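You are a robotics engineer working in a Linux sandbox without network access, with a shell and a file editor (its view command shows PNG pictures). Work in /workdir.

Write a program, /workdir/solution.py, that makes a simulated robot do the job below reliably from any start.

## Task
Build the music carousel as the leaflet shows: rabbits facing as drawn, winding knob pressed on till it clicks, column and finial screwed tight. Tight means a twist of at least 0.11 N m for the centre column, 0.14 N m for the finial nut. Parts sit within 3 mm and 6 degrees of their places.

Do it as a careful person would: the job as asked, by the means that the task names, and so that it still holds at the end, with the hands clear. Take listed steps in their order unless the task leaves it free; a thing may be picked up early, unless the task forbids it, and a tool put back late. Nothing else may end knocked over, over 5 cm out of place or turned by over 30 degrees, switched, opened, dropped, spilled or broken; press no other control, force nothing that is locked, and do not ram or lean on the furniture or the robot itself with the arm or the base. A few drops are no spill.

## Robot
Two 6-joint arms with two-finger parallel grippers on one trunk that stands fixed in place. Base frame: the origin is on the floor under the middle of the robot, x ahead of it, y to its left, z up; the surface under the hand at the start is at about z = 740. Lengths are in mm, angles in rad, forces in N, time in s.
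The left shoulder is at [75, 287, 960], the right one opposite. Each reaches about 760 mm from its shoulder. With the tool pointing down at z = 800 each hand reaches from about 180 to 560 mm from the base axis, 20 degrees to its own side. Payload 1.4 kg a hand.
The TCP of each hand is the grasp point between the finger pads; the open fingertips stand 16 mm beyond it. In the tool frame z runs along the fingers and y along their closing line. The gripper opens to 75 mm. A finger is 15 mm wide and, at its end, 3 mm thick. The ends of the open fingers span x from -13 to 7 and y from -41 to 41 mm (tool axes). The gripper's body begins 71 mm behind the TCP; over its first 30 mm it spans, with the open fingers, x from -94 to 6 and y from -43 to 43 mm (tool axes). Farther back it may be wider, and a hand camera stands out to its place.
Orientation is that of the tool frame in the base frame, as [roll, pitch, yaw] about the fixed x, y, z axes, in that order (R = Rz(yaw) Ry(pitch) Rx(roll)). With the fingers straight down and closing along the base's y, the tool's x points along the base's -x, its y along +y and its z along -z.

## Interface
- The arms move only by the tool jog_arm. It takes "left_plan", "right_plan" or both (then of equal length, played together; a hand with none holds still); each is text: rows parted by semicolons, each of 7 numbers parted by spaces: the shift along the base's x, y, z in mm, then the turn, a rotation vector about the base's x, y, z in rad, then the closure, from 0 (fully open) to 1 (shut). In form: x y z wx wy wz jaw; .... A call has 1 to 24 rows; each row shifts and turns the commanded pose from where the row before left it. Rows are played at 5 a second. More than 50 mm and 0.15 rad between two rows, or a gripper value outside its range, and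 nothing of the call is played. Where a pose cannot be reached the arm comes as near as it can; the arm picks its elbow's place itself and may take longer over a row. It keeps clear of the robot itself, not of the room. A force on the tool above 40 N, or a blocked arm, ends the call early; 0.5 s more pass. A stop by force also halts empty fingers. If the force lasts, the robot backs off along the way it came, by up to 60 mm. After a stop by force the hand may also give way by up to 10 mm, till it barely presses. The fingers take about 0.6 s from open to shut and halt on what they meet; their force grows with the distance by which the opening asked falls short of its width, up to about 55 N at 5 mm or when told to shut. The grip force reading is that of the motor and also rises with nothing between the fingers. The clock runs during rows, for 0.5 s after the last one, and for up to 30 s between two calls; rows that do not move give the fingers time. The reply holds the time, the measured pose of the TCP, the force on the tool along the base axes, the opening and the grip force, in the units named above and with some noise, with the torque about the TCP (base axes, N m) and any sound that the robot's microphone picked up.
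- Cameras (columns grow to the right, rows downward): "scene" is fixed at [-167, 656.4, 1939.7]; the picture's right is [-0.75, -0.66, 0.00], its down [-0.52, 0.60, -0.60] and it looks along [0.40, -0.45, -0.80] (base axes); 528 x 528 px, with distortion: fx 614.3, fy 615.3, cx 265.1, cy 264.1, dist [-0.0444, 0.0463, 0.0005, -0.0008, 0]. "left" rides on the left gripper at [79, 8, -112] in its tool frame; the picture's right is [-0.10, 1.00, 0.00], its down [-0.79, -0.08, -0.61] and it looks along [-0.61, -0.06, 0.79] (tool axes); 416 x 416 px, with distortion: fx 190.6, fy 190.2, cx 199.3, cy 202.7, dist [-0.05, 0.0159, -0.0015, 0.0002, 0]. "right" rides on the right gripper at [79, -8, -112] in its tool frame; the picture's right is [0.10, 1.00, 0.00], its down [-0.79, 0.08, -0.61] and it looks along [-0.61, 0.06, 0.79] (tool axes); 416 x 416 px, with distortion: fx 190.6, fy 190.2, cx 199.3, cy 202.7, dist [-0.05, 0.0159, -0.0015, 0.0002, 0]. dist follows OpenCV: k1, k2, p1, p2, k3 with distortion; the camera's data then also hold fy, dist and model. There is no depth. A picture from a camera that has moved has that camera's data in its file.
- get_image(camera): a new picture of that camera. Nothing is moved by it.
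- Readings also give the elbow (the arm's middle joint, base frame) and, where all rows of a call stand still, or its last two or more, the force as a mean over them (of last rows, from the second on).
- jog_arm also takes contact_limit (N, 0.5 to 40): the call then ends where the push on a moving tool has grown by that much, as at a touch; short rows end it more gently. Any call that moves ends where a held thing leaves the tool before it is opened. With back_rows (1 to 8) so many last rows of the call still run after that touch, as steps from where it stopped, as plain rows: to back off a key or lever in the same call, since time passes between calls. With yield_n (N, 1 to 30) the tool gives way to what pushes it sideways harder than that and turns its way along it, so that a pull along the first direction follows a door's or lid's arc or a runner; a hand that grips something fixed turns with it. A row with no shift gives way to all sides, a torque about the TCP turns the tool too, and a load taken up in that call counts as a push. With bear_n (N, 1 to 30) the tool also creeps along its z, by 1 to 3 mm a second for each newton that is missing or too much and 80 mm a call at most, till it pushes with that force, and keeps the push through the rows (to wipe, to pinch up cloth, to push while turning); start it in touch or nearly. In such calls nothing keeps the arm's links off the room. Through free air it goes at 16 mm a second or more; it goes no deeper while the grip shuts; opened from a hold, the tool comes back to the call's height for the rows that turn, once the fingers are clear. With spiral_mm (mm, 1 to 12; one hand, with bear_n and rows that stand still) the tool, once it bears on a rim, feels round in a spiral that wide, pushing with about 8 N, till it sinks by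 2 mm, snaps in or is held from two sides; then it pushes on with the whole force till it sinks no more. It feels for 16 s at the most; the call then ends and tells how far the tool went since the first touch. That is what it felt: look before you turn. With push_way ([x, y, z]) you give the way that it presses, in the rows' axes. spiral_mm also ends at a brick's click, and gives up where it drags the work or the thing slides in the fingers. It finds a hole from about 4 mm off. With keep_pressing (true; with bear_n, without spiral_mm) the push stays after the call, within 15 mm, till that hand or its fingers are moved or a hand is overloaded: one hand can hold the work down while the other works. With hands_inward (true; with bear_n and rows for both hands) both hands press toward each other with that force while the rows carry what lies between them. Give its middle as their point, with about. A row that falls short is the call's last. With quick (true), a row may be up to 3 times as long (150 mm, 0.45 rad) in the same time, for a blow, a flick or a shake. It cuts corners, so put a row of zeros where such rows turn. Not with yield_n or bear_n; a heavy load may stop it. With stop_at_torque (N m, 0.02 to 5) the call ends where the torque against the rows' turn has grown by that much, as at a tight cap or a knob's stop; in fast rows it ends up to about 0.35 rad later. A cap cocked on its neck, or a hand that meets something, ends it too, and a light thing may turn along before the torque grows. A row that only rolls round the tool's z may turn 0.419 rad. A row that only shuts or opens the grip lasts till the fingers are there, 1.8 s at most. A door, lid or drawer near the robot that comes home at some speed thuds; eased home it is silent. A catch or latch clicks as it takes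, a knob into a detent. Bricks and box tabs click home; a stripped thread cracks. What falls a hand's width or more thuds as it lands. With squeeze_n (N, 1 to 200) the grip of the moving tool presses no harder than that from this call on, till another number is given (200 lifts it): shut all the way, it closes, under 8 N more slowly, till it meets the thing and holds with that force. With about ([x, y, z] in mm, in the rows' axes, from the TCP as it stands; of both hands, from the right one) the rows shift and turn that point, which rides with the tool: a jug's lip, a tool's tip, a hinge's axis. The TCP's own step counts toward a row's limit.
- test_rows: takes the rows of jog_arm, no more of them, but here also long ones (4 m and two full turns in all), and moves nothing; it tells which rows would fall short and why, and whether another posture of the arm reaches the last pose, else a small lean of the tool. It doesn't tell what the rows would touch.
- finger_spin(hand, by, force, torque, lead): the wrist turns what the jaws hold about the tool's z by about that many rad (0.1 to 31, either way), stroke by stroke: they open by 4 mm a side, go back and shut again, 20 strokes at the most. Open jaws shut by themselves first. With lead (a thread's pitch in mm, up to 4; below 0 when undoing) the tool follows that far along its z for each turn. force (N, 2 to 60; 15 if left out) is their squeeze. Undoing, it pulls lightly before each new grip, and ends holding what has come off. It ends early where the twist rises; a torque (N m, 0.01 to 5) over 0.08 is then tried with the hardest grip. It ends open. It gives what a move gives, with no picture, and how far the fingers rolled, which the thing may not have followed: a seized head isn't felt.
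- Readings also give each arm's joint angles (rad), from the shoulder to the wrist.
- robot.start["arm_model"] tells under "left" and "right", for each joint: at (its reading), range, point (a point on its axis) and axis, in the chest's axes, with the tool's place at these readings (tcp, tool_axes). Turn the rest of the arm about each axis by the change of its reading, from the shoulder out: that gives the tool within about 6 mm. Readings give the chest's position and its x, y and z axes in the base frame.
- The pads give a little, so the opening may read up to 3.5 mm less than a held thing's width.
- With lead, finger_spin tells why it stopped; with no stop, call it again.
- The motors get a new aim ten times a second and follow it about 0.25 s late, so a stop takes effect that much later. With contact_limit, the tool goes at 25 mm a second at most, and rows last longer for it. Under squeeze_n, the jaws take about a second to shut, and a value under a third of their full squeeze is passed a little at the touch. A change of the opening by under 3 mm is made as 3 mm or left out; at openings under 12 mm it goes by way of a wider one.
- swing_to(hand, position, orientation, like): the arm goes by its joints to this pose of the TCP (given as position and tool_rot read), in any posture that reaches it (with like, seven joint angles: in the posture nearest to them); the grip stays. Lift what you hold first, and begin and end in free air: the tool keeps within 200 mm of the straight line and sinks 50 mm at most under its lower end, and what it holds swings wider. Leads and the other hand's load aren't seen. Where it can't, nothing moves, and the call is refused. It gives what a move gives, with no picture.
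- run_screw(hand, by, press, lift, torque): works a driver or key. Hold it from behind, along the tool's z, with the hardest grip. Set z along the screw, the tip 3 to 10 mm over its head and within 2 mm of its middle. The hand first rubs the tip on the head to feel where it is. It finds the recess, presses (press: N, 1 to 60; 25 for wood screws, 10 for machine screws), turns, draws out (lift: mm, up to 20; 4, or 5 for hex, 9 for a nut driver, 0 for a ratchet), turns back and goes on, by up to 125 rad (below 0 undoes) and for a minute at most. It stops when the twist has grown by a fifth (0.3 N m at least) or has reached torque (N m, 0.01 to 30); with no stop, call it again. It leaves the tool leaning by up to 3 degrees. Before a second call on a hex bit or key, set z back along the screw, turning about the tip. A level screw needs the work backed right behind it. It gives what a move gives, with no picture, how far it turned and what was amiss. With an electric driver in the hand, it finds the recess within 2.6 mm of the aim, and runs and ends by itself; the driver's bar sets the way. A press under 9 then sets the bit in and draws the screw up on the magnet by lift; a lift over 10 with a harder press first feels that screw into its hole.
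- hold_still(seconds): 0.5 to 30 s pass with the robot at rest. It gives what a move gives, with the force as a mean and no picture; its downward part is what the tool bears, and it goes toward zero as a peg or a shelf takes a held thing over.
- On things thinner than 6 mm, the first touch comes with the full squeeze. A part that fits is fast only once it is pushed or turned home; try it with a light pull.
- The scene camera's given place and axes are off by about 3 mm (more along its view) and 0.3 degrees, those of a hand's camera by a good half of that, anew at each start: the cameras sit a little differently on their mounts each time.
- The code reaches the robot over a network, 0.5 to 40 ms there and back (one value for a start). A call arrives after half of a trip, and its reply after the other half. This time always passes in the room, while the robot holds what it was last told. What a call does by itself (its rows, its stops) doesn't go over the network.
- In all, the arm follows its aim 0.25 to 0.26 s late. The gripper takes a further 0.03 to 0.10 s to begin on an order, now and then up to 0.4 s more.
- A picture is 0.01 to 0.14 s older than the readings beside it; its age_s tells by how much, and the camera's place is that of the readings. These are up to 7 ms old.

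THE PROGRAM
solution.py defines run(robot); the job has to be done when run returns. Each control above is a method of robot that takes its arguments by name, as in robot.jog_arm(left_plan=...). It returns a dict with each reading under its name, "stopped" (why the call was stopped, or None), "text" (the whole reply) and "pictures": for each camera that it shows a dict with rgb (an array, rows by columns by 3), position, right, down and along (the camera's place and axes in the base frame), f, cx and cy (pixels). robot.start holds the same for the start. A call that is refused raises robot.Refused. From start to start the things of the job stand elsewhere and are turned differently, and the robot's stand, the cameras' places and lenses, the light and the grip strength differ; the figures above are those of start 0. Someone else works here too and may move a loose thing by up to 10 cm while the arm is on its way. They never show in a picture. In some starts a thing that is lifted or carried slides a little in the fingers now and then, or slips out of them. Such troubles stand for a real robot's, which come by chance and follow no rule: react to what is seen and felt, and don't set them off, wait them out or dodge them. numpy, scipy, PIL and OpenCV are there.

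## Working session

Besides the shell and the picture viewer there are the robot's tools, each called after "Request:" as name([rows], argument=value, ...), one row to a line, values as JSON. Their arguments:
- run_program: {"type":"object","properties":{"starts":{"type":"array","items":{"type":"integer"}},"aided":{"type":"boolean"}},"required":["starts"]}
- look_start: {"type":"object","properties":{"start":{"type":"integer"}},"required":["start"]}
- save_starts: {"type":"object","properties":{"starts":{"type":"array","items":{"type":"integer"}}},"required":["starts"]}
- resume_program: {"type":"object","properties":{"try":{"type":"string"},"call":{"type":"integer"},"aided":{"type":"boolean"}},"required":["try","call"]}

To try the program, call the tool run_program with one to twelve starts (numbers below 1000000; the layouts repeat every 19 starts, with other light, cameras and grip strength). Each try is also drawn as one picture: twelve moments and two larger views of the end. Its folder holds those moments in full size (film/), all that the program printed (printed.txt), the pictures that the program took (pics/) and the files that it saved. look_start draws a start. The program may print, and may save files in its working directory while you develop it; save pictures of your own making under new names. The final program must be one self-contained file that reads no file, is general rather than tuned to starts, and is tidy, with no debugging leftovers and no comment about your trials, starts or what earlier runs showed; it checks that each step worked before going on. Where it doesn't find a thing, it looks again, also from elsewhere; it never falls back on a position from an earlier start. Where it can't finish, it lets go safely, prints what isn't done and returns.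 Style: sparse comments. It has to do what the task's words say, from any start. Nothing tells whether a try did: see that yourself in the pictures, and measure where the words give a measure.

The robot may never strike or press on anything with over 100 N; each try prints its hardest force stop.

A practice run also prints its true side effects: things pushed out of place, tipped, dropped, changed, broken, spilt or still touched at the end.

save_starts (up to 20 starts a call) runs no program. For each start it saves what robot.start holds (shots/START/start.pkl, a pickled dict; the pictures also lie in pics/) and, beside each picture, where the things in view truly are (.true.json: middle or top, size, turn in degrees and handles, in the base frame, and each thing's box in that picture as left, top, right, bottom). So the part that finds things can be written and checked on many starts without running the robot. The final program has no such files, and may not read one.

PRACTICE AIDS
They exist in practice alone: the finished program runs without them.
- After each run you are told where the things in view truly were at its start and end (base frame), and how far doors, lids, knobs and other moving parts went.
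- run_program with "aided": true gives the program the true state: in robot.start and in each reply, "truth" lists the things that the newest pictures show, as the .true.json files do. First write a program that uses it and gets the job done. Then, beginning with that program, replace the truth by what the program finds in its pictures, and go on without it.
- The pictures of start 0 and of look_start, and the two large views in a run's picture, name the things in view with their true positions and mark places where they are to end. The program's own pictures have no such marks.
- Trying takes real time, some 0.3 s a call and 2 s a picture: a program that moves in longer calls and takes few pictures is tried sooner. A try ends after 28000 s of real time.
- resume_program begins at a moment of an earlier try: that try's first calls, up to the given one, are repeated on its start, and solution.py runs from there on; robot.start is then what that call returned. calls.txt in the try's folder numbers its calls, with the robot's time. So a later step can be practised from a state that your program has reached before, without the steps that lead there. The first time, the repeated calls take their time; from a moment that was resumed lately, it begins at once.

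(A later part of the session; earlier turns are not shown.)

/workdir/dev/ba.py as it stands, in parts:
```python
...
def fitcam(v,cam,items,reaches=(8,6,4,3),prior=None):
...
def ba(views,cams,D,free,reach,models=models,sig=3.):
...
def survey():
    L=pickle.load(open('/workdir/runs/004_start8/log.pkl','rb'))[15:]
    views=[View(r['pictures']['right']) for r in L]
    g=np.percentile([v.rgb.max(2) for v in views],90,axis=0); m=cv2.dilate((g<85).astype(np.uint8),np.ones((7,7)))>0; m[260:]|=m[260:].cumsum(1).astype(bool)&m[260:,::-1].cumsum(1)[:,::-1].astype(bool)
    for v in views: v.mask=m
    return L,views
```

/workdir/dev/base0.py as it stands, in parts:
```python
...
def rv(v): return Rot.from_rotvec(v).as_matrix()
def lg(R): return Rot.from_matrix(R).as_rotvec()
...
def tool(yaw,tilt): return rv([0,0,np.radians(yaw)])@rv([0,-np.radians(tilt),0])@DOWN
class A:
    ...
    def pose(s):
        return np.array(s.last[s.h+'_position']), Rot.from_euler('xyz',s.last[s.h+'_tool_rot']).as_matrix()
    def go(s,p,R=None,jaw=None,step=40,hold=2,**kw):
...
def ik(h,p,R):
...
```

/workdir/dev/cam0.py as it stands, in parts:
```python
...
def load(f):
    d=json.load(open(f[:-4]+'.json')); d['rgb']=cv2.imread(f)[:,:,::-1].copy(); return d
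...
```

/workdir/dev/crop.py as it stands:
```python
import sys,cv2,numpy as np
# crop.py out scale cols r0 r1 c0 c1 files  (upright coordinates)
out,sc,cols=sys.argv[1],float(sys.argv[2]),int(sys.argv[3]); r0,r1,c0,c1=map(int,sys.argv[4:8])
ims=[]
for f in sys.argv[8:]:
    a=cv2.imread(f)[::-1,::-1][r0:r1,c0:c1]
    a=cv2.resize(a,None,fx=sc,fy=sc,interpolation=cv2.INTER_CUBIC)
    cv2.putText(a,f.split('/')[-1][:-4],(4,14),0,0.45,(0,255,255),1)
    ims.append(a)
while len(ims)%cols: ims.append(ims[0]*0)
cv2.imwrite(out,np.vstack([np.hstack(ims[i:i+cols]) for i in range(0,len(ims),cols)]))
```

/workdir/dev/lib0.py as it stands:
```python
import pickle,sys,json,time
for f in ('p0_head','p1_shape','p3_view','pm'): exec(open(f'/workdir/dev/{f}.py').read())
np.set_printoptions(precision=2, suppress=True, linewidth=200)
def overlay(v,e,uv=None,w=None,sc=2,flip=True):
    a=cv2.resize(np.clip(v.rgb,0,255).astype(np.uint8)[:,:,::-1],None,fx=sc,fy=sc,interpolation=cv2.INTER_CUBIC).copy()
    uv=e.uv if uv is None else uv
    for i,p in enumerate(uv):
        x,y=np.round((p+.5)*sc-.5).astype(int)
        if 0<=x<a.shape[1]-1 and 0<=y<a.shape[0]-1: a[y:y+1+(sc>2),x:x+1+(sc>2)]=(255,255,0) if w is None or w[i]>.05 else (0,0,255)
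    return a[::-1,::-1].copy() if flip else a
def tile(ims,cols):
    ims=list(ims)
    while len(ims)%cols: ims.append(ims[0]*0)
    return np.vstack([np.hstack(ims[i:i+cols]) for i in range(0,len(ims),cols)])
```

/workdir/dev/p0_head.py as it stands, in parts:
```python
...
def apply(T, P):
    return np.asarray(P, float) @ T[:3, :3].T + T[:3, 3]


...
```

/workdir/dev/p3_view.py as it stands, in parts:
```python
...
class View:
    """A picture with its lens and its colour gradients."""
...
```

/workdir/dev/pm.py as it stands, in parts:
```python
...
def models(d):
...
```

Request:
run_program(starts=[8], aided=true)

```text
start 8: the program ran to its end; ended at 103 s after 121 calls; force stops 0; side effects: none; picture: runs/005_start8/film.png
truly, at the start (base frame, mm): music box case middle [448.0, -321.0, 785.0], turned -74.0 degrees; clockwork movement middle [343.0, -99.0, 773.0], turned -89.0 degrees; small gear middle [346.0, -24.0, 752.0], turned -89.0 degrees; large gear middle [349.0, 62.0, 752.0], turned -89.0 degrees; carousel deck middle [504.0, 70.0, 756.0], turned -89.0 degrees; carousel turntable middle [533.0, -554.0, 754.0], turned -88.0 degrees; little tree middle [467.0, -91.0, 769.0], turned -89.0 degrees; little tree middle [537.0, -89.0, 769.0], turned -89.0 degrees; wooden rabbit middle [412.0, -528.0, 768.0], turned -88.0 degrees; brass pole middle [347.0, -530.0, 779.0], turned -88.0 degrees; wooden rabbit middle [414.0, -593.0, 768.0], turned -88.0 degrees; brass pole middle [349.0, -585.0, 779.0], turned -88.0 degrees; wooden rabbit middle [416.0, -658.0, 768.0], turned -88.0 degrees; brass pole middle [350.0, -640.0, 779.0], turned -88.0 degrees; wooden rabbit middle [418.0, -722.0, 768.0], turned -88.0 degrees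; brass pole middle [352.0, -695.0, 779.0], turned -88.0 degrees
truly, at the end (base frame, mm): music box case middle [396.0, -321.0, 785.0], turned -107.0 degrees; clockwork movement middle [343.0, -99.0, 773.0], turned -89.0 degrees; small gear middle [346.0, -24.0, 752.0], turned -89.0 degrees; large gear middle [349.0, 62.0, 752.0], turned -89.0 degrees; carousel deck middle [504.0, 70.0, 756.0], turned -89.0 degrees; carousel turntable middle [533.0, -554.0, 754.0], turned -88.0 degrees; little tree middle [467.0, -91.0, 769.0], turned -89.0 degrees; little tree middle [537.0, -89.0, 769.0], turned -89.0 degrees; wooden rabbit middle [412.0, -528.0, 768.0], turned -88.0 degrees; brass pole middle [347.0, -530.0, 779.0], turned -88.0 degrees; wooden rabbit middle [414.0, -593.0, 768.0], turned -88.0 degrees; brass pole middle [349.0, -585.0, 779.0], turned -88.0 degrees; wooden rabbit middle [416.0, -658.0, 768.0], turned -88.0 degrees; brass pole middle [350.0, -640.0, 779.0], turned -88.0 degrees; wooden rabbit middle [418.0, -722.0, 768.0], turned -88.0 degrees; brass pole middle [352.0, -695.0, 779.0], turned -88.0 degrees

[ -9.  -9.   9. -27. -27. -27.] [-12.3  -9.5  19.5 -37.7 -33.9 -32.1] [1.4, -0.6, 0.5]
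[ -7.5  -7.5   7.5 -22.5 -22.5 -22.5] [-11.3  -7.7  16.2 -29.6 -26.8 -28.3] [-1.1, -0.1, -0.5]
[ -6.  -6.   6. -18. -18. -18.] [-11.2  -8.3  17.8 -27.9 -22.8 -24.2] [-1.4, -0.4, -0.5]
[ -4.5  -4.5   4.5 -13.5 -13.5 -13.5] [-11.2  -8.1  17.1 -25.4 -22.7 -24.2] [-0.5, -0.3, -0.2]
[-3. -3.  3. -9. -9. -9.] [ -8.2  -9.3  15.1 -21.6 -17.2 -16.4] [1.1, -0.5, 0.2]
[-1.5 -1.5  1.5 -4.5 -4.5 -4.5] [ -4.9  -7.9  12.9 -15.2  -8.8 -10.2] [-0.7, 1.4, 0.1]
[0. 0. 0. 0. 0. 0.] [-4.  -7.5  9.8 -5.6 -4.7 -5.5] [0.2, -0.5, 0.5]
[ 1.5  1.5 -1.5  4.5  4.5  4.5] [-3.  -6.8  9.1 -3.8 -0.3 -4.5] [-1.6, -1.0, 0.3]
[ 3.  3. -3.  9.  9.  9.] [-1.5 -6.8  9.2 -4.   3.9  2.1] [-1.0, -0.2, -0.3]
[ 4.5  4.5 -4.5 13.5 13.5 13.5] [ 1.1 -5.   7.7  0.7  7.3  9.6] [0.1, 0.2, -0.1]
[ 6.  6. -6. 18. 18. 18.] [ 2.5  5.4 -3.  15.  13.5 15.8] [0.2, -0.1, 0.5]
[ 6.  6. -6. 18. 18. 18.] [ 2.8  5.1 -2.2 14.5 13.6 16.1] [0.07, -0.4, 0.1]
[ 6.  6. -6. 18. 18. 18.] [ 2.8  5.1 -2.2 14.5 13.6 16.1] [0.03, 0.02, -0.04]
[ -9.  -9.   9. -27. -27. -27.] [ -7.   -6.5  16.7 -33.5 -26.6 -27. ] [1.6, -0.2, -0.1]
[ 6.  6. -6. 18. 18. 18.] [ 3.9 -2.5  5.3  9.4 17.4  9.3] [-1.5, 0.7, -0.3]
[0. 0. 0. 0. 0. 0.] [-0.1 -3.3  7.1 -2.4  3.9  1.4] [-1.6, 0.0, -0.7]
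[ 6.  6. -6. 18. 18. 18.] [ 2.5 -0.3  4.  11.6 12.6  9.9] [0.5, 0.3, 0.3]
[ 3.  3. -3.  9.  9.  9.] [1.2 0.9 2.8 8.6 6.5 9.6] [-0.8, 0.0, 0.4]
[ 6.  6. -6. 18. 18. 18.] [ 2.3  2.1  2.1 11.3 13.2 13.7] [-1.0, -0.4, -0.2]
right go [ 473.08 -408.47  850.  ] err [-1.58  0.07 -1.2 ] [-0.2  -0.03 -0.25] F [-1.9, 0.0, 0.0] q [-0.239, 0.675, 0.0, 1.429, 0.883, 1.489, -0.508] None [] 1.2s
right go [ 473.08 -408.47  778.  ] err [ 1.82 -0.73  3.2 ] [-0.26 -0.04 -0.03] F [0.5, 0.1, 0.2] q [-0.239, 0.791, 0.0, 1.515, 0.681, 1.489, -0.511] None [] 1.5s
right go [ 473.08 -408.47  778.  ] err [2.12 1.17 0.9 ] [ 0.55 -0.59 -1.34] F [2.8, -0.3, 1.0] q [-0.241, 0.791, 0.0, 1.527, 0.663, 1.477, -0.489] None [] 2.5s
right go [ 353.08 -408.47  778.  ] err [15.72 -0.53 -0.4 ] [-0.1  -3.22  0.97] F [2.3, -0.4, -1.0] q [-0.347, 0.452, 0.0, 2.129, 0.332, 1.55, -0.012] None [] 5.3s
right go [ 353.08 -408.47  778.  ] err [ 6.02  0.47 -1.2 ] [-0.11 -0.9   0.81] F [2.1, 0.3, -0.3] q [-0.347, 0.452, 0.0, 2.135, 0.365, 1.564, -0.012] None [] 1.4s
right go [ 353.08 -408.47  878.  ] err [-2.78  2.37 -4.4 ] [0.36 0.39 0.41] F [-0.5, -0.1, -0.5] q [-0.353, 0.232, 0.0, 1.983, 0.761, 1.566, -0.009] None [] 1.3s
```

```bash
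cd /workdir; head -34 runs/005_start8/printed.txt; cat > /tmp/d.py <<'E'
import pickle,cv2,numpy as np
L,S=pickle.load(open('runs/005_start8/log.pkl','rb'))
for i,r in enumerate(L):
    if r['name']!='step': print(i,r['name'],r['read']['right_opening'],r['read']['left_opening'],r['read']['right_grasp_force'],end='; '); cv2.imwrite(f'sv/g{i:02d}.png',(255*(r['pictures']['right']['rgb'][:,:,::-1]/255)**.6).astype(np.uint8))
E
python3 /tmp/d.py; python3 dev/crop.py v/a.png 3 2 30 260 70 370 sv/g0{0,2,3,4}.png; python3 dev/crop.py v/b.png 2 4 200 416 110 320 sv/g{06,07,08,09,10,11,12,13}.png
```

```text
[ 1.5  1.5 -1.5  4.5  4.5  4.5] [  0.7 -13.2  13.5  -3.9   3.   -2.8] [-1.5, -0.2, -0.2]
[ 3.  3. -3.  9.  9.  9.] [ 0.7 -7.6  7.6  5.5  2.1  2.2] [-1.3, -0.2, -0.2]
[ 4.5  4.5 -4.5 13.5 13.5 13.5] [ 1.8 -7.7  7.7  5.3  9.   7.3] [-0.3, 0.2, -0.4]
[ 6.  6. -6. 18. 18. 18.] [ 1.8 -5.   7.4 11.   7.6 10.2] [-0.1, -0.3, -0.6]
[ 7.5  7.5 -7.5 22.5 22.5 22.5] [ 4.5 -4.7  6.7 13.4 16.4 14.9] [-1.4, 0.0, 0.3]
[ 9.  9. -9. 27. 27. 27.] [ 4.3  1.9  3.  19.5 19.5 21.5] [-2.6, 0.5, -0.6]
[ 10.5  10.5 -10.5  31.5  31.5  31.5] [ 4.7  1.5  3.3 19.7 23.5 21.9] [-1.8, -0.4, 1.1]
[ 12.  12. -12.  36.  36.  36.] [ 6.4  4.5 -0.6 27.8 29.8 30.5] [-0.9, -0.9, 0.4]
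[ 13.5  13.5 -13.5  40.5  40.5  40.5] [ 9.1  6.7 -2.  32.1 37.3 34.3] [-2.7, -0.2, 0.7]
[ 15.  15. -15.  45.  45.  45.] [ 9.5  5.3 -4.2 33.8 37.9 38.5] [0.3, -0.5, -0.6]
[ 13.5  13.5 -13.5  40.5  40.5  40.5] [ 9.7  7.9 -6.8 35.8 37.9 38.8] [-1.1, 0.2, -0.3]
[ 12.  12. -12.  36.  36.  36.] [10.4  7.6 -7.2 34.5 37.6 36.5] [-0.4, 0.2, 1.4]
[ 10.5  10.5 -10.5  31.5  31.5  31.5] [ 9.3  8.5 -8.7 34.9 31.9 31.4] [-1.1, -1.0, -0.1]
[ 9.  9. -9. 27. 27. 27.] [ 9.3  8.9 -9.3 35.1 31.9 31.4] [-1.6, 0.5, -0.4]
[ 7.5  7.5 -7.5 22.5 22.5 22.5] [ 9.2  7.4 -8.8 23.9 27.2 26.4] [0.0, 0.5, -0.6]
[ 6.  6. -6. 18. 18. 18.] [ 6.7  9.  -7.9 21.3 23.2 20. ] [-0.3, 0.1, -0.2]
[ 4.5  4.5 -4.5 13.5 13.5 13.5] [ 6.   9.1 -8.1 20.4 18.3 14.4] [-0.2, -0.4, 0.1]
[ 3.  3. -3.  9.  9.  9.] [ 4.9  5.2  1.7  7.4 12.5  9.3] [-3.2, 0.7, -0.6]
[ 1.5  1.5 -1.5  4.5  4.5  4.5] [3.3 4.1 1.7 6.6 7.3 8.7] [0.4, 0.7, -0.5]
[0. 0. 0. 0. 0. 0.] [1.1 4.4 0.3 1.8 2.4 3.6] [0.5, -0.4, -1.1]
[-1.5 -1.5  1.5 -4.5 -4.5 -4.5] [1.1 4.4 0.3 1.8 2.  1.7] [0.1, 0.0, 0.2]
[-3. -3.  3. -9. -9. -9.] [ -1.8   1.6   6.3 -13.2  -4.7  -5.3] [-0.7, 0.4, 1.0]
[ -4.5  -4.5   4.5 -13.5 -13.5 -13.5] [ -1.3   1.5   6.3 -13.2  -4.6  -4.8] [-0.1, 0.9, -0.2]
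[ -6.  -6.   6. -18. -18. -18.] [ -6.2   2.8   4.  -12.6 -16.4 -14.6] [-0.4, 0.5, -0.9]
[ -7.5  -7.5   7.5 -22.5 -22.5 -22.5] [ -6.5   2.2   3.7 -13.7 -15.4 -19.7] [-1.0, 0.4, -0.3]
[ -9.  -9.   9. -27. -27. -27.] [ -8.6   0.5   5.1 -23.8 -25.9 -29.6] [1.6, 0.6, 0.3]
[-10.5 -10.5  10.5 -31.5 -31.5 -31.5] [-11.7  -6.1  14.1 -34.  -31.1 -28.6] [1.4, -0.6, 0.0]
[-12. -12.  12. -36. -36. -36.] [-11.2  -7.7  16.8 -40.9 -31.3 -32.9] [2.5, -0.5, -0.3]
[-13.5 -13.5  13.5 -40.5 -40.5 -40.5] [-15.1  -6.8  14.2 -39.5 -41.  -40.7] [3.3, 0.2, 0.3]
[-15. -15.  15. -45. -45. -45.] [-15.3  -6.5  14.6 -40.1 -42.  -40.9] [0.7, 0.6, -0.7]
[-13.5 -13.5  13.5 -40.5 -40.5 -40.5] [-15.3  -6.6  14.4 -39.7 -42.  -40.9] [0.8, -0.8, -0.3]
[-12. -12.  12. -36. -36. -36.] [-13.4  -8.8  19.8 -45.2 -39.  -39.9] [1.3, 0.0, -0.1]
[-10.5 -10.5  10.5 -31.5 -31.5 -31.5] [-13.9  -8.9  20.  -43.3 -38.4 -37.6] [0.4, -0.3, 0.9]
[ -9.  -9.   9. -27. -27. -27.] [-12.3  -9.5  19.5 -37.7 -33.9 -32.1] [1.4, -0.6, 0.5]
0 jaw 74.9 74.9 0.0; 1 jaw 49.9 74.9 0.2; 2 jaw 26.0 74.9 0.1; 3 jaw 9.9 74.9 0.0; 4 jaw 0.0 74.9 40.4; 5 jaw 74.9 74.9 0.0; 6 other 74.9 74.9 0.0; 7 other 74.9 74.9 0.0; 8 other 74.9 74.9 0.0; 9 other 74.9 74.9 0.1; 10 other 74.9 10.4 0.0; 11 other 74.9 10.4 0.0; 12 other 74.9 10.4 0.1; 13 other 74.9 10.4 0.0; 
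```

View /workdir/v/a.png

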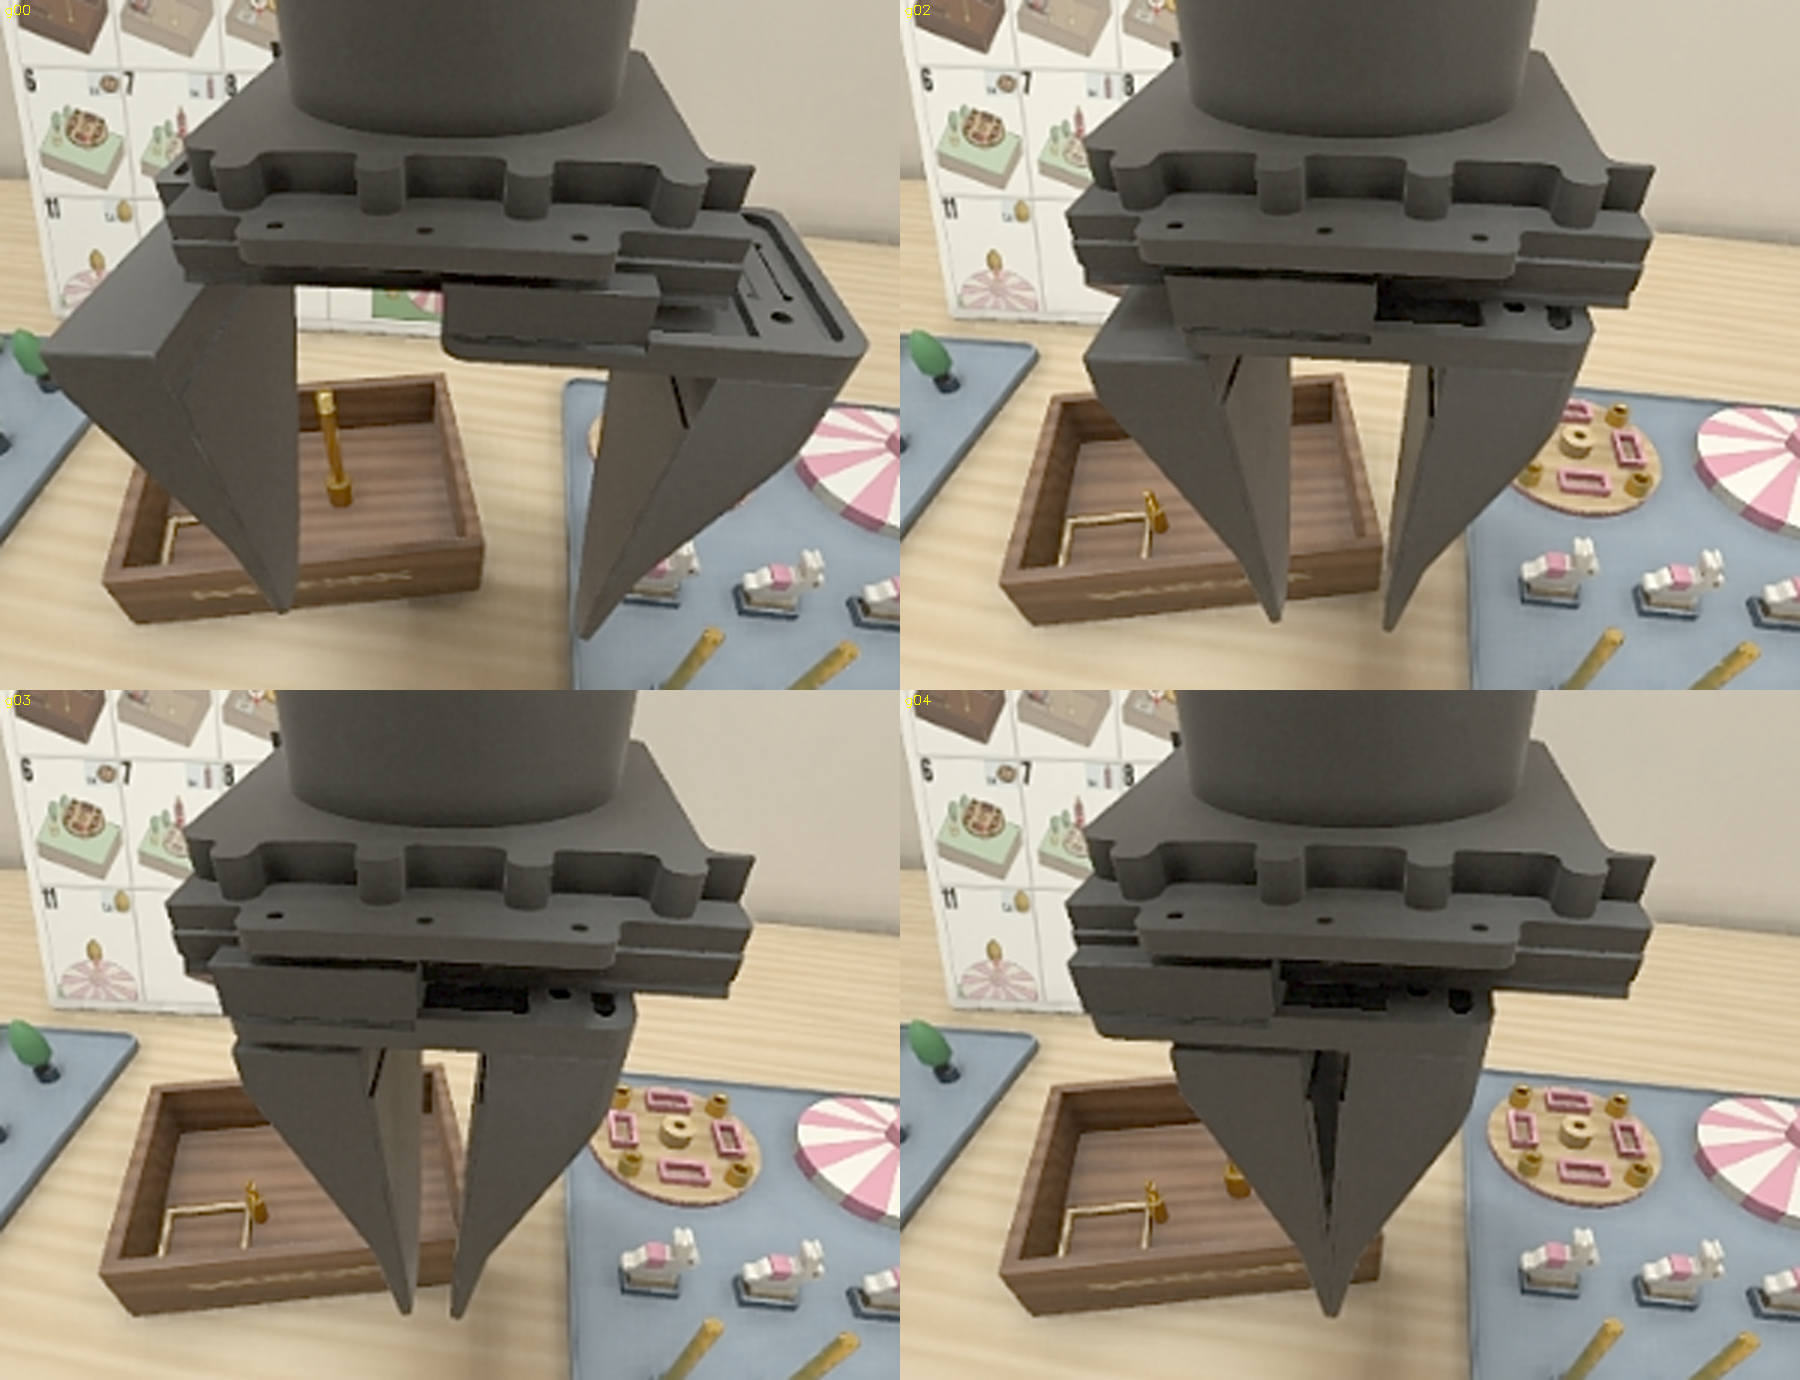

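View /workdir/v/b.png

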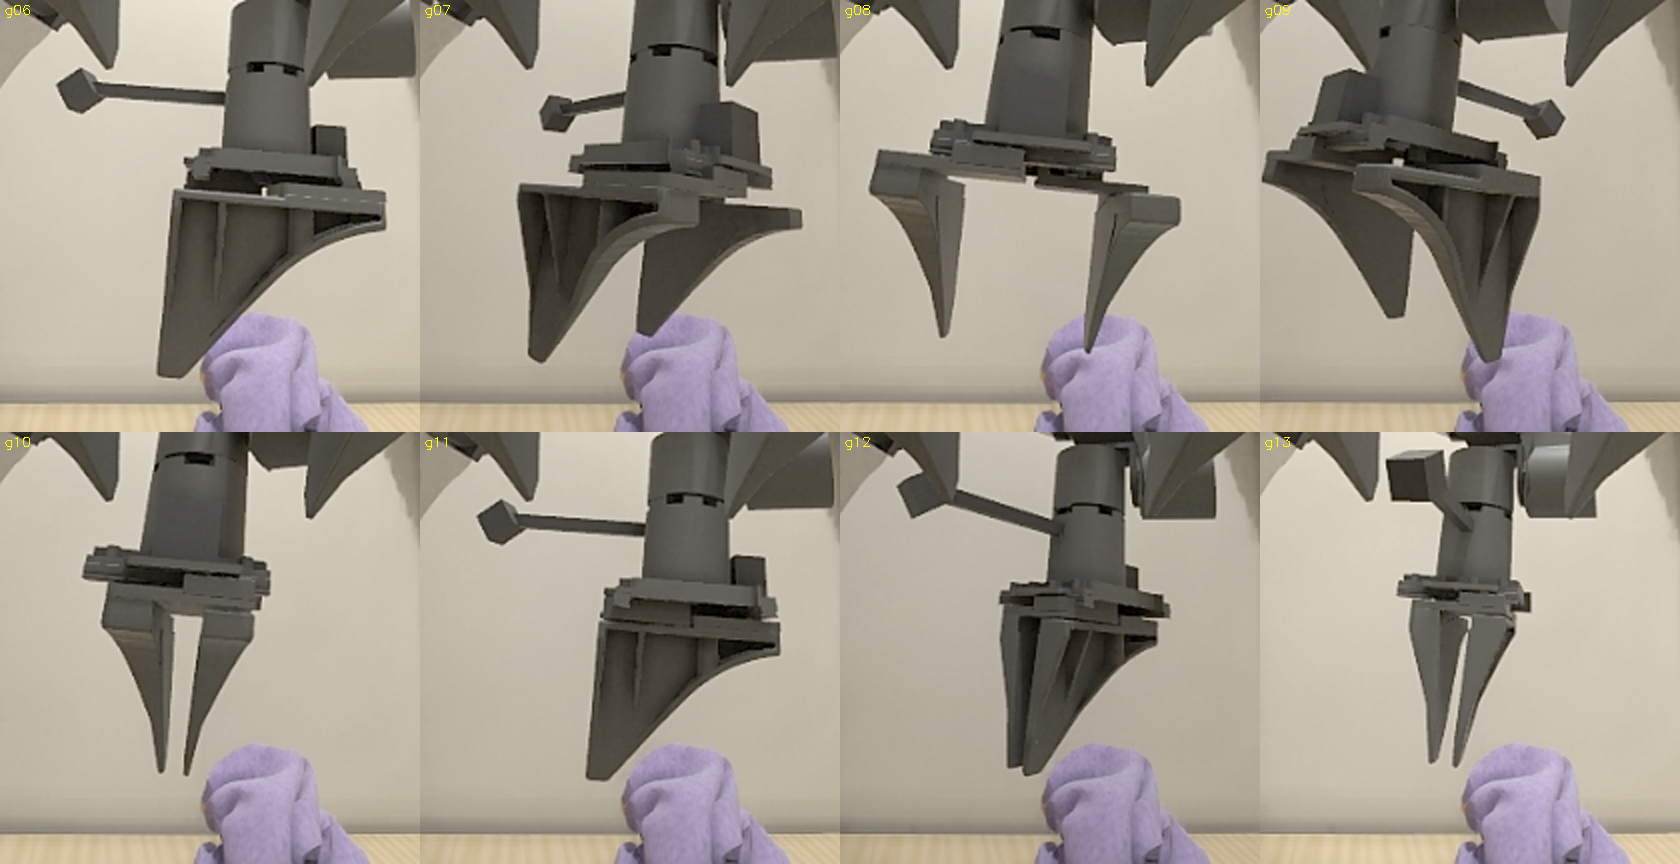

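```bash
cd /workdir
cat dev/base0.py > solution.py; cat >> solution.py <<'E'
import io,contextlib
def run(robot):
    R=A(robot,'right'); out={}
    def raw(rows,**kw):
        R.last=robot.jog_arm(right_plan=';'.join(' '.join('%.5f'%x for x in list(r)+[R.jaw]) for r in rows),**kw)
        for r in rows: R.p=R.p+r[:3]; R.R=rv(r[3:])@R.R
        p,Q=R.pose(); return np.r_[p-R.p,lg(Q@R.R.T)*1000]
    with contextlib.redirect_stdout(io.StringIO()):
        R.go([420,-310,900],tool(0,0))
    Z=np.zeros(6); ez=np.eye(6)[2]; ex=np.eye(6)[0]
    def series(name,f,n):
        a=np.array([f(i) for i in range(n)]); out[name]=a
        print(name,'mean',a.mean(0),'sd',a.std(0),'dsd',np.diff(a,axis=0).std(0))
    series('zero',lambda i:raw([Z]),6)
    series('tiny.001',lambda i:raw([ez*.001*(-1)**i]),12)
    series('tiny.05',lambda i:raw([ez*.05*(-1)**i]),12)
    series('tiny.3',lambda i:raw([ez*.3*(-1)**i]),12)
    series('tiny.3hold',lambda i:raw([ez*.3*(-1)**i,Z,Z]),12)
    series('tiny.3x6',lambda i:raw([ez*.3,-ez*.3]*3),10)
    series('down1',lambda i:raw([-ez]),16)
    series('up1lim',lambda i:raw([ez],contact_limit=10),16)
    series('down4',lambda i:raw([-ez*4]),10)
    series('up10',lambda i:raw([ez*2]*5),6)
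    for k in ('tiny.3','down1','down4'): print(k); print(out[k][:10])
    R.go([330,-330,850],tool(0,0),jaw=1); R.go([330,-330,765],step=15)
    S=[]
    for i in range(8):
        raw([-ez*4,-ez*4,Z,Z,Z]); q=ik('right',*R.pose()); qc=ik('right',R.p,R.R)
        print(R.pose()[0],R.p[2],(qc-q)*1000,R.last['right_mean force'],R.last['right_moment'],R.last['stopped']); S.append((q,qc,R.last['right_mean force'],R.last['right_moment']))
        if i==3:
            for d in (ex,np.eye(6)[1]):
                for s in (1,-2,1):
                    raw([d*s*10,Z,Z,Z]); q=ik('right',*R.pose()); qc=ik('right',R.p,R.R); S.append((q,qc,R.last['right_mean force'],R.last['right_moment']))
    pickle.dump((out,S),open('log.pkl','wb'))
    R.go([330,-330,850])
E
```

```text
(no output)
```

Request:
run_program(starts=[8], aided=true)

```text
start 8: the program ran to its end; ended at 127 s after 130 calls; force stops 1, the hardest at 40 N; side effects: none; picture: runs/006_start8/film.png
truly, at the start (base frame, mm): music box case middle [448.0, -321.0, 785.0], turned -74.0 degrees; clockwork movement middle [343.0, -99.0, 773.0], turned -89.0 degrees; small gear middle [346.0, -24.0, 752.0], turned -89.0 degrees; large gear middle [349.0, 62.0, 752.0], turned -89.0 degrees; carousel deck middle [504.0, 70.0, 756.0], turned -89.0 degrees; carousel turntable middle [533.0, -554.0, 754.0], turned -88.0 degrees; little tree middle [467.0, -91.0, 769.0], turned -89.0 degrees; little tree middle [537.0, -89.0, 769.0], turned -89.0 degrees; wooden rabbit middle [412.0, -528.0, 768.0], turned -88.0 degrees; brass pole middle [347.0, -530.0, 779.0], turned -88.0 degrees; wooden rabbit middle [414.0, -593.0, 768.0], turned -88.0 degrees; brass pole middle [349.0, -585.0,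 779.0], turned -88.0 degrees; wooden rabbit middle [416.0, -658.0, 768.0], turned -88.0 degrees; brass pole middle [350.0, -640.0, 779.0], turned -88.0 degrees; wooden rabbit middle [418.0, -722.0, 768.0], turned -88.0 degrees; brass pole middle [352.0, -695.0, 779.0], turned -88.0 degrees
truly, at the end (base frame, mm): music box case middle [448.0, -321.0, 785.0], turned -74.0 degrees; clockwork movement middle [343.0, -99.0, 773.0], turned -89.0 degrees; small gear middle [346.0, -24.0, 752.0], turned -89.0 degrees; large gear middle [349.0, 62.0, 752.0], turned -89.0 degrees; carousel deck middle [504.0, 70.0, 756.0], turned -89.0 degrees; carousel turntable middle [533.0, -554.0, 754.0], turned -88.0 degrees; little tree middle [467.0, -91.0, 769.0], turned -89.0 degrees; little tree middle [537.0, -89.0, 769.0], turned -89.0 degrees; wooden rabbit middle [412.0, -528.0, 768.0], turned -88.0 degrees; brass pole middle [347.0, -530.0, 779.0], turned -88.0 degrees; wooden rabbit middle [414.0, -593.0, 768.0], turned -88.0 degrees; brass pole middle [349.0, -585.0, 779.0], turned -88.0 degrees; wooden rabbit middle [416.0, -658.0, 768.0], turned -88.0 degrees; brass pole middle [350.0, -640.0, 779.0], turned -88.0 degrees; wooden rabbit middle [418.0, -722.0, 768.0], turned -88.0 degrees; brass pole middle [352.0, -695.0, 779.0], turned -88.0 degrees
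1.6 -5.   1.6]
 [ 1.1  0.2  1.3  1.6 -5.   1.6]]
down1
[[ 0.4   0.2   1.1   1.6  -4.    2.6 ]
 [ 0.2   0.3   1.7   1.6  -4.    2.6 ]
 [ 0.4  -0.3   2.6   1.59 -5.    0.41]
 [-0.3   0.1   2.1   1.6  -3.    1.6 ]
 [ 0.5  -0.1   2.2   1.59 -5.    0.41]
 [-0.5   0.3   2.3   1.6  -3.    1.6 ]
 [ 0.3   0.1   2.7   1.59 -5.    0.41]
 [-0.3  -0.1   2.3   1.59 -5.    0.41]
 [ 0.2  -0.3   2.9   1.59 -7.    0.41]
 [ 0.2  -0.3   3.9   1.59 -7.    0.41]]
down4
[[ 1.2  -0.1   0.6   1.59 -2.    0.41]
 [ 0.2  -0.3   1.3   1.59  0.    0.41]
 [-0.6   0.2   1.4   1.59  0.    1.59]
 [ 0.1  -0.1   2.8   1.59 -5.    0.6 ]
 [ 0.   -0.1   3.3   2.59 -7.   -0.4 ]
 [ 0.1   0.    3.8   1.59 -5.    0.6 ]
 [ 0.8  -0.1   3.    1.59 -7.    0.6 ]
 [ 0.9  -0.2   2.9   1.59 -5.   -0.4 ]
 [ 0.8  -0.3   3.    1.59 -5.   -0.4 ]
 [ 0.7  -0.1   2.7   1.59 -3.   -0.4 ]]
right go [ 330. -330.  850.] err [1.3 0.1 0.3] [-0.02  0.29  0.03] F [1.3, -0.3, 0.2] q [-0.094, 0.297, 0.0, 2.019, 0.831, 1.571, -0.094] None [] 1.2s
right go [ 330. -330.  765.] err [1.4 0.1 2.7] [ 0.03 -0.11  0.09] F [-0.7, 0.7, 0.3] q [-0.094, 0.492, 0.0, 2.14, 0.508, 1.571, -0.096] None [] 1.7s
[ 330.9 -329.9  762.4] 757.0 [ -0.6   12.42   0.     9.84 -24.3    0.4    1.  ] [-1.17, -0.33, 4.32] [0.03, -0.19, 0.0] None
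[ 330.2 -330.4  761.1] 749.0 [ -0.01  34.38   0.    11.02 -48.23  -1.88   1.58] [-2.7, -0.69, 9.89] [0.07, -0.4, -0.01] None
[ 328.5 -331.1  759.5] 741.0 [  2.3   53.07   0.    14.34 -78.2   -2.67   3.89] [-4.29, -0.43, 15.4] [0.16, -0.76, 0.01] None
[ 327.7 -331.2  758.5] 733.0 [   1.56   74.34    0.     17.49 -107.4    -5.15    3.14] [-6.33, -0.44, 21.77] [0.28, -1.05, -0.01] None
[ 322.1 -333.3  754.4] 725.0 [  10.67   80.34    0.     22.17 -146.32   -4.13   12.16] [-4.8, -1.65, 25.2] [0.3, -0.85, -0.04] None
[ 321.2 -333.   752.9] 717.0 [   9.12  101.29    0.     22.52 -172.47   -5.77   10.59] [-7.99, -1.2, 31.69] [0.41, -1.58, 0.01] None
[ 317.4 -334.2  757.3] 709.0 [  12.73  133.6     0.     31.57 -236.58   -9.31   12.05] [-10.89, -0.81, 39.09] [0.02, 0.02, -0.01] stopped in row 4 (right hand): the force on the tool passed its limit at 40 N (the readings are from after the stop); the commanded pose is now the measured one
[ 321.6 -334.4  755.6] 701.0 [  11.86  161.37    0.     26.68 -239.37   -9.15   12.12] [-3.08, -1.17, 11.14] [0.19, -0.65, 0.0] None
right go [ 330. -330.  850.] err [-10.   -4.2  37.8] [-0.2   3.61 -0.03] F [0.4, 0.5, -1.1] q [-0.106, 0.25, 0.0, 1.929, 1.025, 1.581, -0.106] None [] 1.5s
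```

```bash
cd /workdir; head -14 runs/006_start8/printed.txt
```

```text
zero mean [-0.15 -1.5   1.25  1.61 -7.    3.6 ] sd [0.05 0.   0.05 0.   0.   0.  ] dsd [0.04 0.   0.04 0.   0.   0.  ]
tiny.001 mean [ 0.11 -1.37  1.31  1.61 -9.    3.6 ] sd [0.09 0.09 0.03 0.   0.   0.  ] dsd [0.04 0.06 0.03 0.   0.   0.  ]
tiny.05 mean [ 0.75 -0.53  1.67  1.6  -8.    1.93] sd [0.05 0.2  0.04 0.   1.   0.75] dsd [0.04 0.18 0.06 0.   0.85 0.57]
tiny.3 mean [ 0.62  0.09  1.37  1.6  -5.    1.6 ] sd [0.61 0.1  0.2  0.   0.   0.  ] dsd [0.38 0.07 0.28 0.   0.   0.  ]
tiny.3hold mean [ 0.28 -0.16  0.75  1.59 -2.92  0.47] sd [0.51 0.3  0.31 0.   1.26 0.71] dsd [0.24 0.26 0.28 0.   1.05 0.74]
tiny.3x6 mean [-0.18 -0.31  0.63  1.59 -1.2   0.79] sd [0.1  0.21 0.05 0.   0.98 0.6 ] dsd [0.09 0.24 0.05 0.   0.94 0.63]
down1 mean [ 0.01 -0.07  2.69  1.59 -4.87  0.94] sd [0.36 0.27 0.7  0.   1.45 0.76] dsd [0.55 0.35 0.49 0.   1.39 0.9 ]
up1lim mean [-0.46 -0.18 -1.03  1.59  1.38  0.4 ] sd [0.35 0.35 1.51 0.   3.22 0.86] dsd [0.51 0.53 0.44 0.   1.96 1.07]
down4 mean [ 0.42 -0.11  2.48  1.69 -3.9   0.26] sd [0.52 0.14 0.97 0.3  2.43 0.63] dsd [0.54 0.23 0.6  0.47 2.33 0.77]
up10 mean [-1.25  0.05 -3.2   1.59  8.33  0.13] sd [0.41 0.26 0.65 0.   0.94 1.03] dsd [0.42 0.39 1.12 0.01 1.5  1.38]
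tiny.3
[[-0.1  0.   1.4  1.6 -5.   1.6]
 [-0.1  0.   1.7  1.6 -5.   1.6]
 [-0.1  0.   1.4  1.6 -5.   1.6]
```

```bash
cd /workdir
cat > dev/p4_kin.py <<'E'
# ---------------------------------------------------------------- arm geometry

SIDE = {"left": -1, "right": 1}
FOREARM = np.hypot(245, 60)
LOW = np.array([-2.58, -1.53, 0.25, -1.53, -1.53, -2.06])
HIGH = np.array([2.58, 2.05, 3.05, 1.53, 1.53, 2.06])
STIFFNESS = np.array([80.0, 80, 80, 10, 10, 10]) * 1000
MASSES = (0.0, 1.47, 0.98, 0.47, 0.40, 0.75)


def tool_axes(yaw, tilt):
    """Fingers down, leaning forward by tilt, the camera behind them."""
    return rot([0, 0, yaw]) @ rot([0, np.pi - tilt, 0])


def chain(hand, q):
    """The tool's pose, and the joints' points and axes."""
    p, R = np.array([60, -300 * SIDE[hand], 960.0]), np.eye(3)
    points, axes = [], []
    for angle, k, link in zip(q, (2, 1, 1, 1, 0, 2),
                              ([20, 0, 0], [0, 0, 264], [-60, 0, 245], [0, 0, 74], [0, 0, 0], [44, 0, 166.3])):
        points.append(p)
        axes.append(R[:, k])
        R = R @ rot(np.eye(3)[k] * angle)
        p = p + R @ link
    return pose(R, p), np.array(points), np.array(axes)


def forward(hand, q):
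    return chain(hand, q)[0]


def jacobian(hand, q, point=None):
    T, points, axes = chain(hand, q)
    return np.vstack([np.cross(axes, (T[:3, 3] if point is None else point) - points).T, axes.T])


def joints(hand, T):
    """Joint angles for a tool pose; the arm is stretched toward a pose that it can't reach."""
    c = apply(T, [-44, 0, -166.3]) - [60, -300 * SIDE[hand], 960]
    heading = np.arctan2(c[1], c[0])
    M = rot([0, 0, -heading]) @ T[:3, :3]
    pitch = np.arctan2(M[0, 2], M[2, 2]) % (2 * np.pi)
    r, h = np.hypot(c[0], c[1]) - 20 - 74 * np.sin(pitch), c[2] - 74 * np.cos(pitch)
    bend = np.arccos(np.clip((r * r + h * h - 264 ** 2 - FOREARM ** 2) / (2 * 264 * FOREARM), -1, 1))
    shoulder = np.arctan2(r, h) - np.arctan2(FOREARM * np.sin(bend), 264 + FOREARM * np.cos(bend))
    elbow = bend + np.arctan2(60, 245)
    M = rot([0, -pitch, 0]) @ M
    sway = np.arctan2(-M[1, 2], M[2, 2])
    M = rot([-sway, 0, 0]) @ M
    return np.array([heading, shoulder, elbow, pitch - shoulder - elbow, sway, np.arctan2(M[1, 0], M[0, 0])])


def slack(hand, T):
    """How far the nearest joint is from its end."""
    q = joints(hand, T)
    return min((q - LOW).min(), (HIGH - q).min())


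def weight_torques(hand, q):
    T, points, axes = chain(hand, q)
    ends = np.vstack([points, apply(T, [-44, 0, -20])])
    middles = (ends[:-1] + ends[1:]) / 2
    return np.array([sum(axes[j] @ np.cross(middles[k] - points[j], [0, 0, -0.00981 * MASSES[k]])
                         for k in range(j, 6)) for j in range(6)])


E
sed -i "s/'p3_view','pm'/'p3_view','p4_kin','pm'/" dev/lib0.py
cat > /tmp/d.py <<'E'
exec(open('dev/ba.py').read())
def rd(r,h='right'): return pose(Rotation.from_euler('xyz',r[h+'_tool_rot']).as_matrix(),r[h+'_position'])
out,S=pickle.load(open('runs/006_start8/log.pkl','rb'))
ix=[0,1,3,4,5,6]; cv=lambda q:q[ix]-[0,0,0,0,np.pi/2,0]
A=[];B=[]
for q,qc,F,M in S[:-2]:
    A.append(cv(qc)-cv(q)); B.append(-jacobian('right',cv(q)).T@np.r_[F,np.array(M)*1000]/1000)
A=np.array(A);B=np.array(B); print('K',(A*B).sum(0)/(A*A).sum(0)); print(np.c_[A*STIFFNESS/1000,B])
L,views=survey(); cams,D=pickle.load(open('dev/ba3.pkl','rb')); names,items=models(D)
M=np.mean([inv(rd(r['read']))@v.given for r,v in zip(L,views)],0); print(M.round(4).tolist()); u,_,vt=np.linalg.svd(M[:3,:3]); M[:3,:3]=u@vt
G,SS=pickle.load(open('runs/005_start8/log.pkl','rb'))
data=[(v.given,c) for v,c in zip(views,cams)]
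st=[]
for r in G:
    if r['name']=='step':
        v=View(r['pictures']['right']); v.mask=views[0].mask; c=fitcam(v,cams[0]@inv(views[0].given)@v.given,items,(6,4,3,2,2)); st.append((v.given,c))
        q=joints('right',v.given@inv(M)); qt=joints('right',c@inv(M))
        if len(st)==1: q0,qt0=q,qt
        print((q-q0)*1000,(qt-qt0-q+q0)*1000,(c@inv(M))[:3,3]-(v.given@inv(M))[:3,3])
pickle.dump((data,st,M),open('dev/kin.pkl','wb'))
from scipy.optimize import least_squares
def res(x,mode):
    o=[]
    for g,c in data:
        q=joints('right',g@inv(M)); t=weight_torques('right',q)
        T=at(*x[21:24])@forward('right',q+x[:6]+mode*(x[6:12]*t+x[12:18]*np.tanh(t/.1)))@at(*x[18:21]); o.append(gap(c@inv(M),T)*[1,1,1,250,250,250])
    return np.r_[np.ravel(o),x[:6]/.05,x[6:12]/.01,x[12:18]/.01,x[18:21]/1.5,x[21:24]/.5]
for mode in (0,1):
    s=least_squares(res,np.zeros(24),args=(mode,)); print(s.x[:18].reshape(3,6)*1000,s.x[18:],s.fun[:6*len(data)].reshape(-1,6).std(0))
print(weight_torques('right',q))
E
time python3 /tmp/d.py
```

```text
K [70.95 75.57 64.92 11.66 12.79  6.37]
[[-0.05  0.99  0.79 -0.24  0.    0.01  0.12  1.05  0.24 -0.28 -0.04  0.01]
 [-0.    2.75  0.88 -0.48 -0.02  0.02  0.28  2.36  0.48 -0.68 -0.09  0.02]
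 [ 0.18  4.25  1.15 -0.78 -0.03  0.04  0.24  3.75  0.76 -0.99  0.02  0.03]
 [ 0.12  5.95  1.4  -1.07 -0.05  0.03  0.33  5.19  0.89 -1.52  0.09  0.01]
 [ 0.31  5.86  0.7  -1.38 -0.06  0.05  0.38  5.11  0.6  -1.75  0.    0.11]
 [ 0.05  4.18  2.97 -1.05 -0.1   0.02  0.05  5.32  2.75 -0.65 -0.1   0.04]
 [ 0.15  5.1   0.75 -1.05 -0.12  0.03  0.57  4.44  0.61 -1.32 -0.05  0.02]
 [ 1.71  4.86  1.25 -1.12 -0.34  0.08  1.53  5.12  0.93 -1.35 -0.5   0.1 ]
 [-0.6   4.66  1.2  -1.16  0.06 -0.04 -0.56  4.2   0.87 -1.64  0.25 -0.09]
 [ 0.83  4.41  1.69 -1.2  -0.04  0.12  0.73  4.59  1.38 -0.97 -0.06  0.  ]
 [ 0.85  6.43  1.77 -1.46 -0.04  0.12  0.63  6.02  1.54 -1.65 -0.1   0.05]
 [ 0.73  8.1   1.8  -1.72 -0.06  0.11  0.57  7.62  1.49 -2.09  0.06  0.08]]
[[0.0968, -0.7868, -0.6096, 79.3754], [0.9953, 0.0766, 0.0591, -7.3543], [0.0002, -0.6125, 0.7905, -112.4294], [0.0, 0.0, 0.0, 1.0]]
[0. 0. 0. 0. 0. 0.] [0. 0. 0. 0. 0. 0.] [-0.49 -1.28  1.32]
[-0.32  2.82  0.35  4.74  4.65  7.51] [ 0.24 -0.31 -0.49  0.92 -0.19 -0.1 ] [-0.53 -1.17  1.54]
[ 2.87  7.98 -3.21 13.69 16.69 18.17] [-2.25  0.09 -0.1  -0.27 -0.1   0.28] [-0.43 -2.14  1.32]
[ 4.39 12.37 -8.48 22.43 25.69 26.6 ] [-1.8  -0.06  0.21 -0.26 -0.24 -0.02] [-0.51 -1.96  1.32]
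[  8.23  12.65 -11.54  28.42  34.59  35.25] [-2.31  0.61 -0.47 -0.19 -0.61 -0.23] [-0.38 -2.11  1.25]
[  8.62  14.97 -14.06  29.06  33.82  32.45] [-1.71  0.41 -0.63  0.03  0.17  0.1 ] [-0.35 -2.    1.38]
[  7.62  14.66 -14.33  28.12  28.62  28.5 ] [-0.63  1.23 -1.29  0.32  0.95  0.33] [-0.27 -1.7   1.23]
[  5.13  15.24 -13.48  14.67  19.64  17.72] [ 1.73  0.82 -1.63  1.25  0.92  0.94] [-0.31 -0.74  1.48]
[ 3.17 11.55 -3.73  0.19  9.59  7.43] [ 2.69  0.05 -0.13 -0.19 -0.11  0.12] [-0.36 -0.22  1.38]
[-0.11 10.93 -5.53 -5.19 -0.45 -0.34] [ 2.61  0.9  -0.87  0.81  1.38  0.42] [-0.45 -0.47  1.24]
[ -2.86   8.37  -0.36 -18.3   -7.35  -8.05] [ 2.71  1.3  -0.64  0.05  1.66  0.9 ] [-0.37 -0.43  1.04]
[ -7.16   8.63  -0.98 -19.2  -19.6  -16.1 ] [ 2.33  1.06 -0.47 -0.26  1.79  0.47] [-0.32 -0.62  1.05]
[-10.02   8.1   -2.45 -29.1  -27.46 -30.92] [ 3.28  0.4   0.98 -0.68  2.02  1.58] [-0.6  -0.19  0.96]
[-12.1   -1.11   8.87 -44.88 -33.49 -35.15] [ 1.31  1.42 -0.03 -0.37  1.12 -0.2 ] [-0.47 -0.89  0.82]
[-17.     0.25   8.08 -46.68 -46.11 -44.28] [ 2.46 -0.41  1.02 -0.11  1.95  1.07] [-0.7  -0.5   1.21]
[-14.5   -3.56  14.72 -51.17 -41.97 -43.83] [-0.24  2.26 -2.1   1.    0.3   0.35] [-0.23 -1.35  0.99]
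[-13.51  -2.45  12.03 -42.51 -35.79 -34.73] [-1.24  1.05  0.09 -0.31 -0.24 -0.43] [-0.52 -1.69  0.9 ]
[-12.67  -1.49  10.55 -32.95 -25.13 -26.69] [-1.83  0.01  0.59 -0.69 -0.67 -0.21] [-0.51 -1.85  1.17]
[ -9.69  -1.39   6.9  -26.29 -20.47 -19.61] [-2.79  0.64 -0.16  0.58 -0.88 -0.44] [-0.65 -2.2   1.12]
[ -5.21  -0.95   4.02 -12.22  -7.93  -8.03] [-2.65  0.83 -0.68  0.11 -0.58 -0.03] [-0.4  -2.2   1.18]
[ -3.07   0.34   2.67 -10.41   0.74  -0.36] [-2.26  0.07  0.18 -0.21 -0.44 -0.47] [-0.53 -2.09  1.28]
[ 1.   12.61 -9.69  8.71  9.84 13.48] [-0.77  0.77 -0.52  0.57  0.92  0.83] [-0.53 -1.7   1.2 ]
[ 1.52 12.93 -9.96  9.15 10.48 14.13] [-1.18  0.5  -0.29  0.13  0.39  0.29] [-0.48 -1.79  1.24]
[ 2.81  4.83 -1.58  2.52 14.54  6.23] [-2.62 -0.28  0.01  0.12 -0.92 -0.46] [-0.52 -2.17  1.46]
[ 0.93  6.17 -2.66  6.17  8.57  7.19] [-0.71  0.89 -0.33 -0.35 -0.06 -0.05] [-0.38 -1.56  1.09]
[ 1.57  8.32 -4.08  4.89 10.94 11.66] [-1.47  0.11  0.35 -0.2  -0.37 -0.22] [-0.57 -1.8   1.22]
[[  8.77   6.06   1.75 -14.2   15.96 -33.69]
 [ -0.     0.    -0.    -0.    -0.    -0.  ]
 [ -0.     0.    -0.     0.     0.    -0.  ]] [ 1.48 -1.52 -2.11 -0.51  0.14  0.54] [0.77 0.81 1.19 1.3  0.69 0.53]
[[  9.31  -8.94  -4.12 -15.87  16.11 -33.22]
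 [  0.     0.81   1.49   5.45   6.62  -0.  ]
 [  0.    -0.36  -0.16   2.89  -5.63   0.  ]] [ 1.69 -1.57 -0.56 -0.62 -0.08  0.07] [0.51 0.71 1.04 1.06 0.61 0.58]
[ 0.    9.5   5.25  0.25 -0.   -0.  ]
real	0m19.591s
user	0m18.992s
sys	0m0.543s
```

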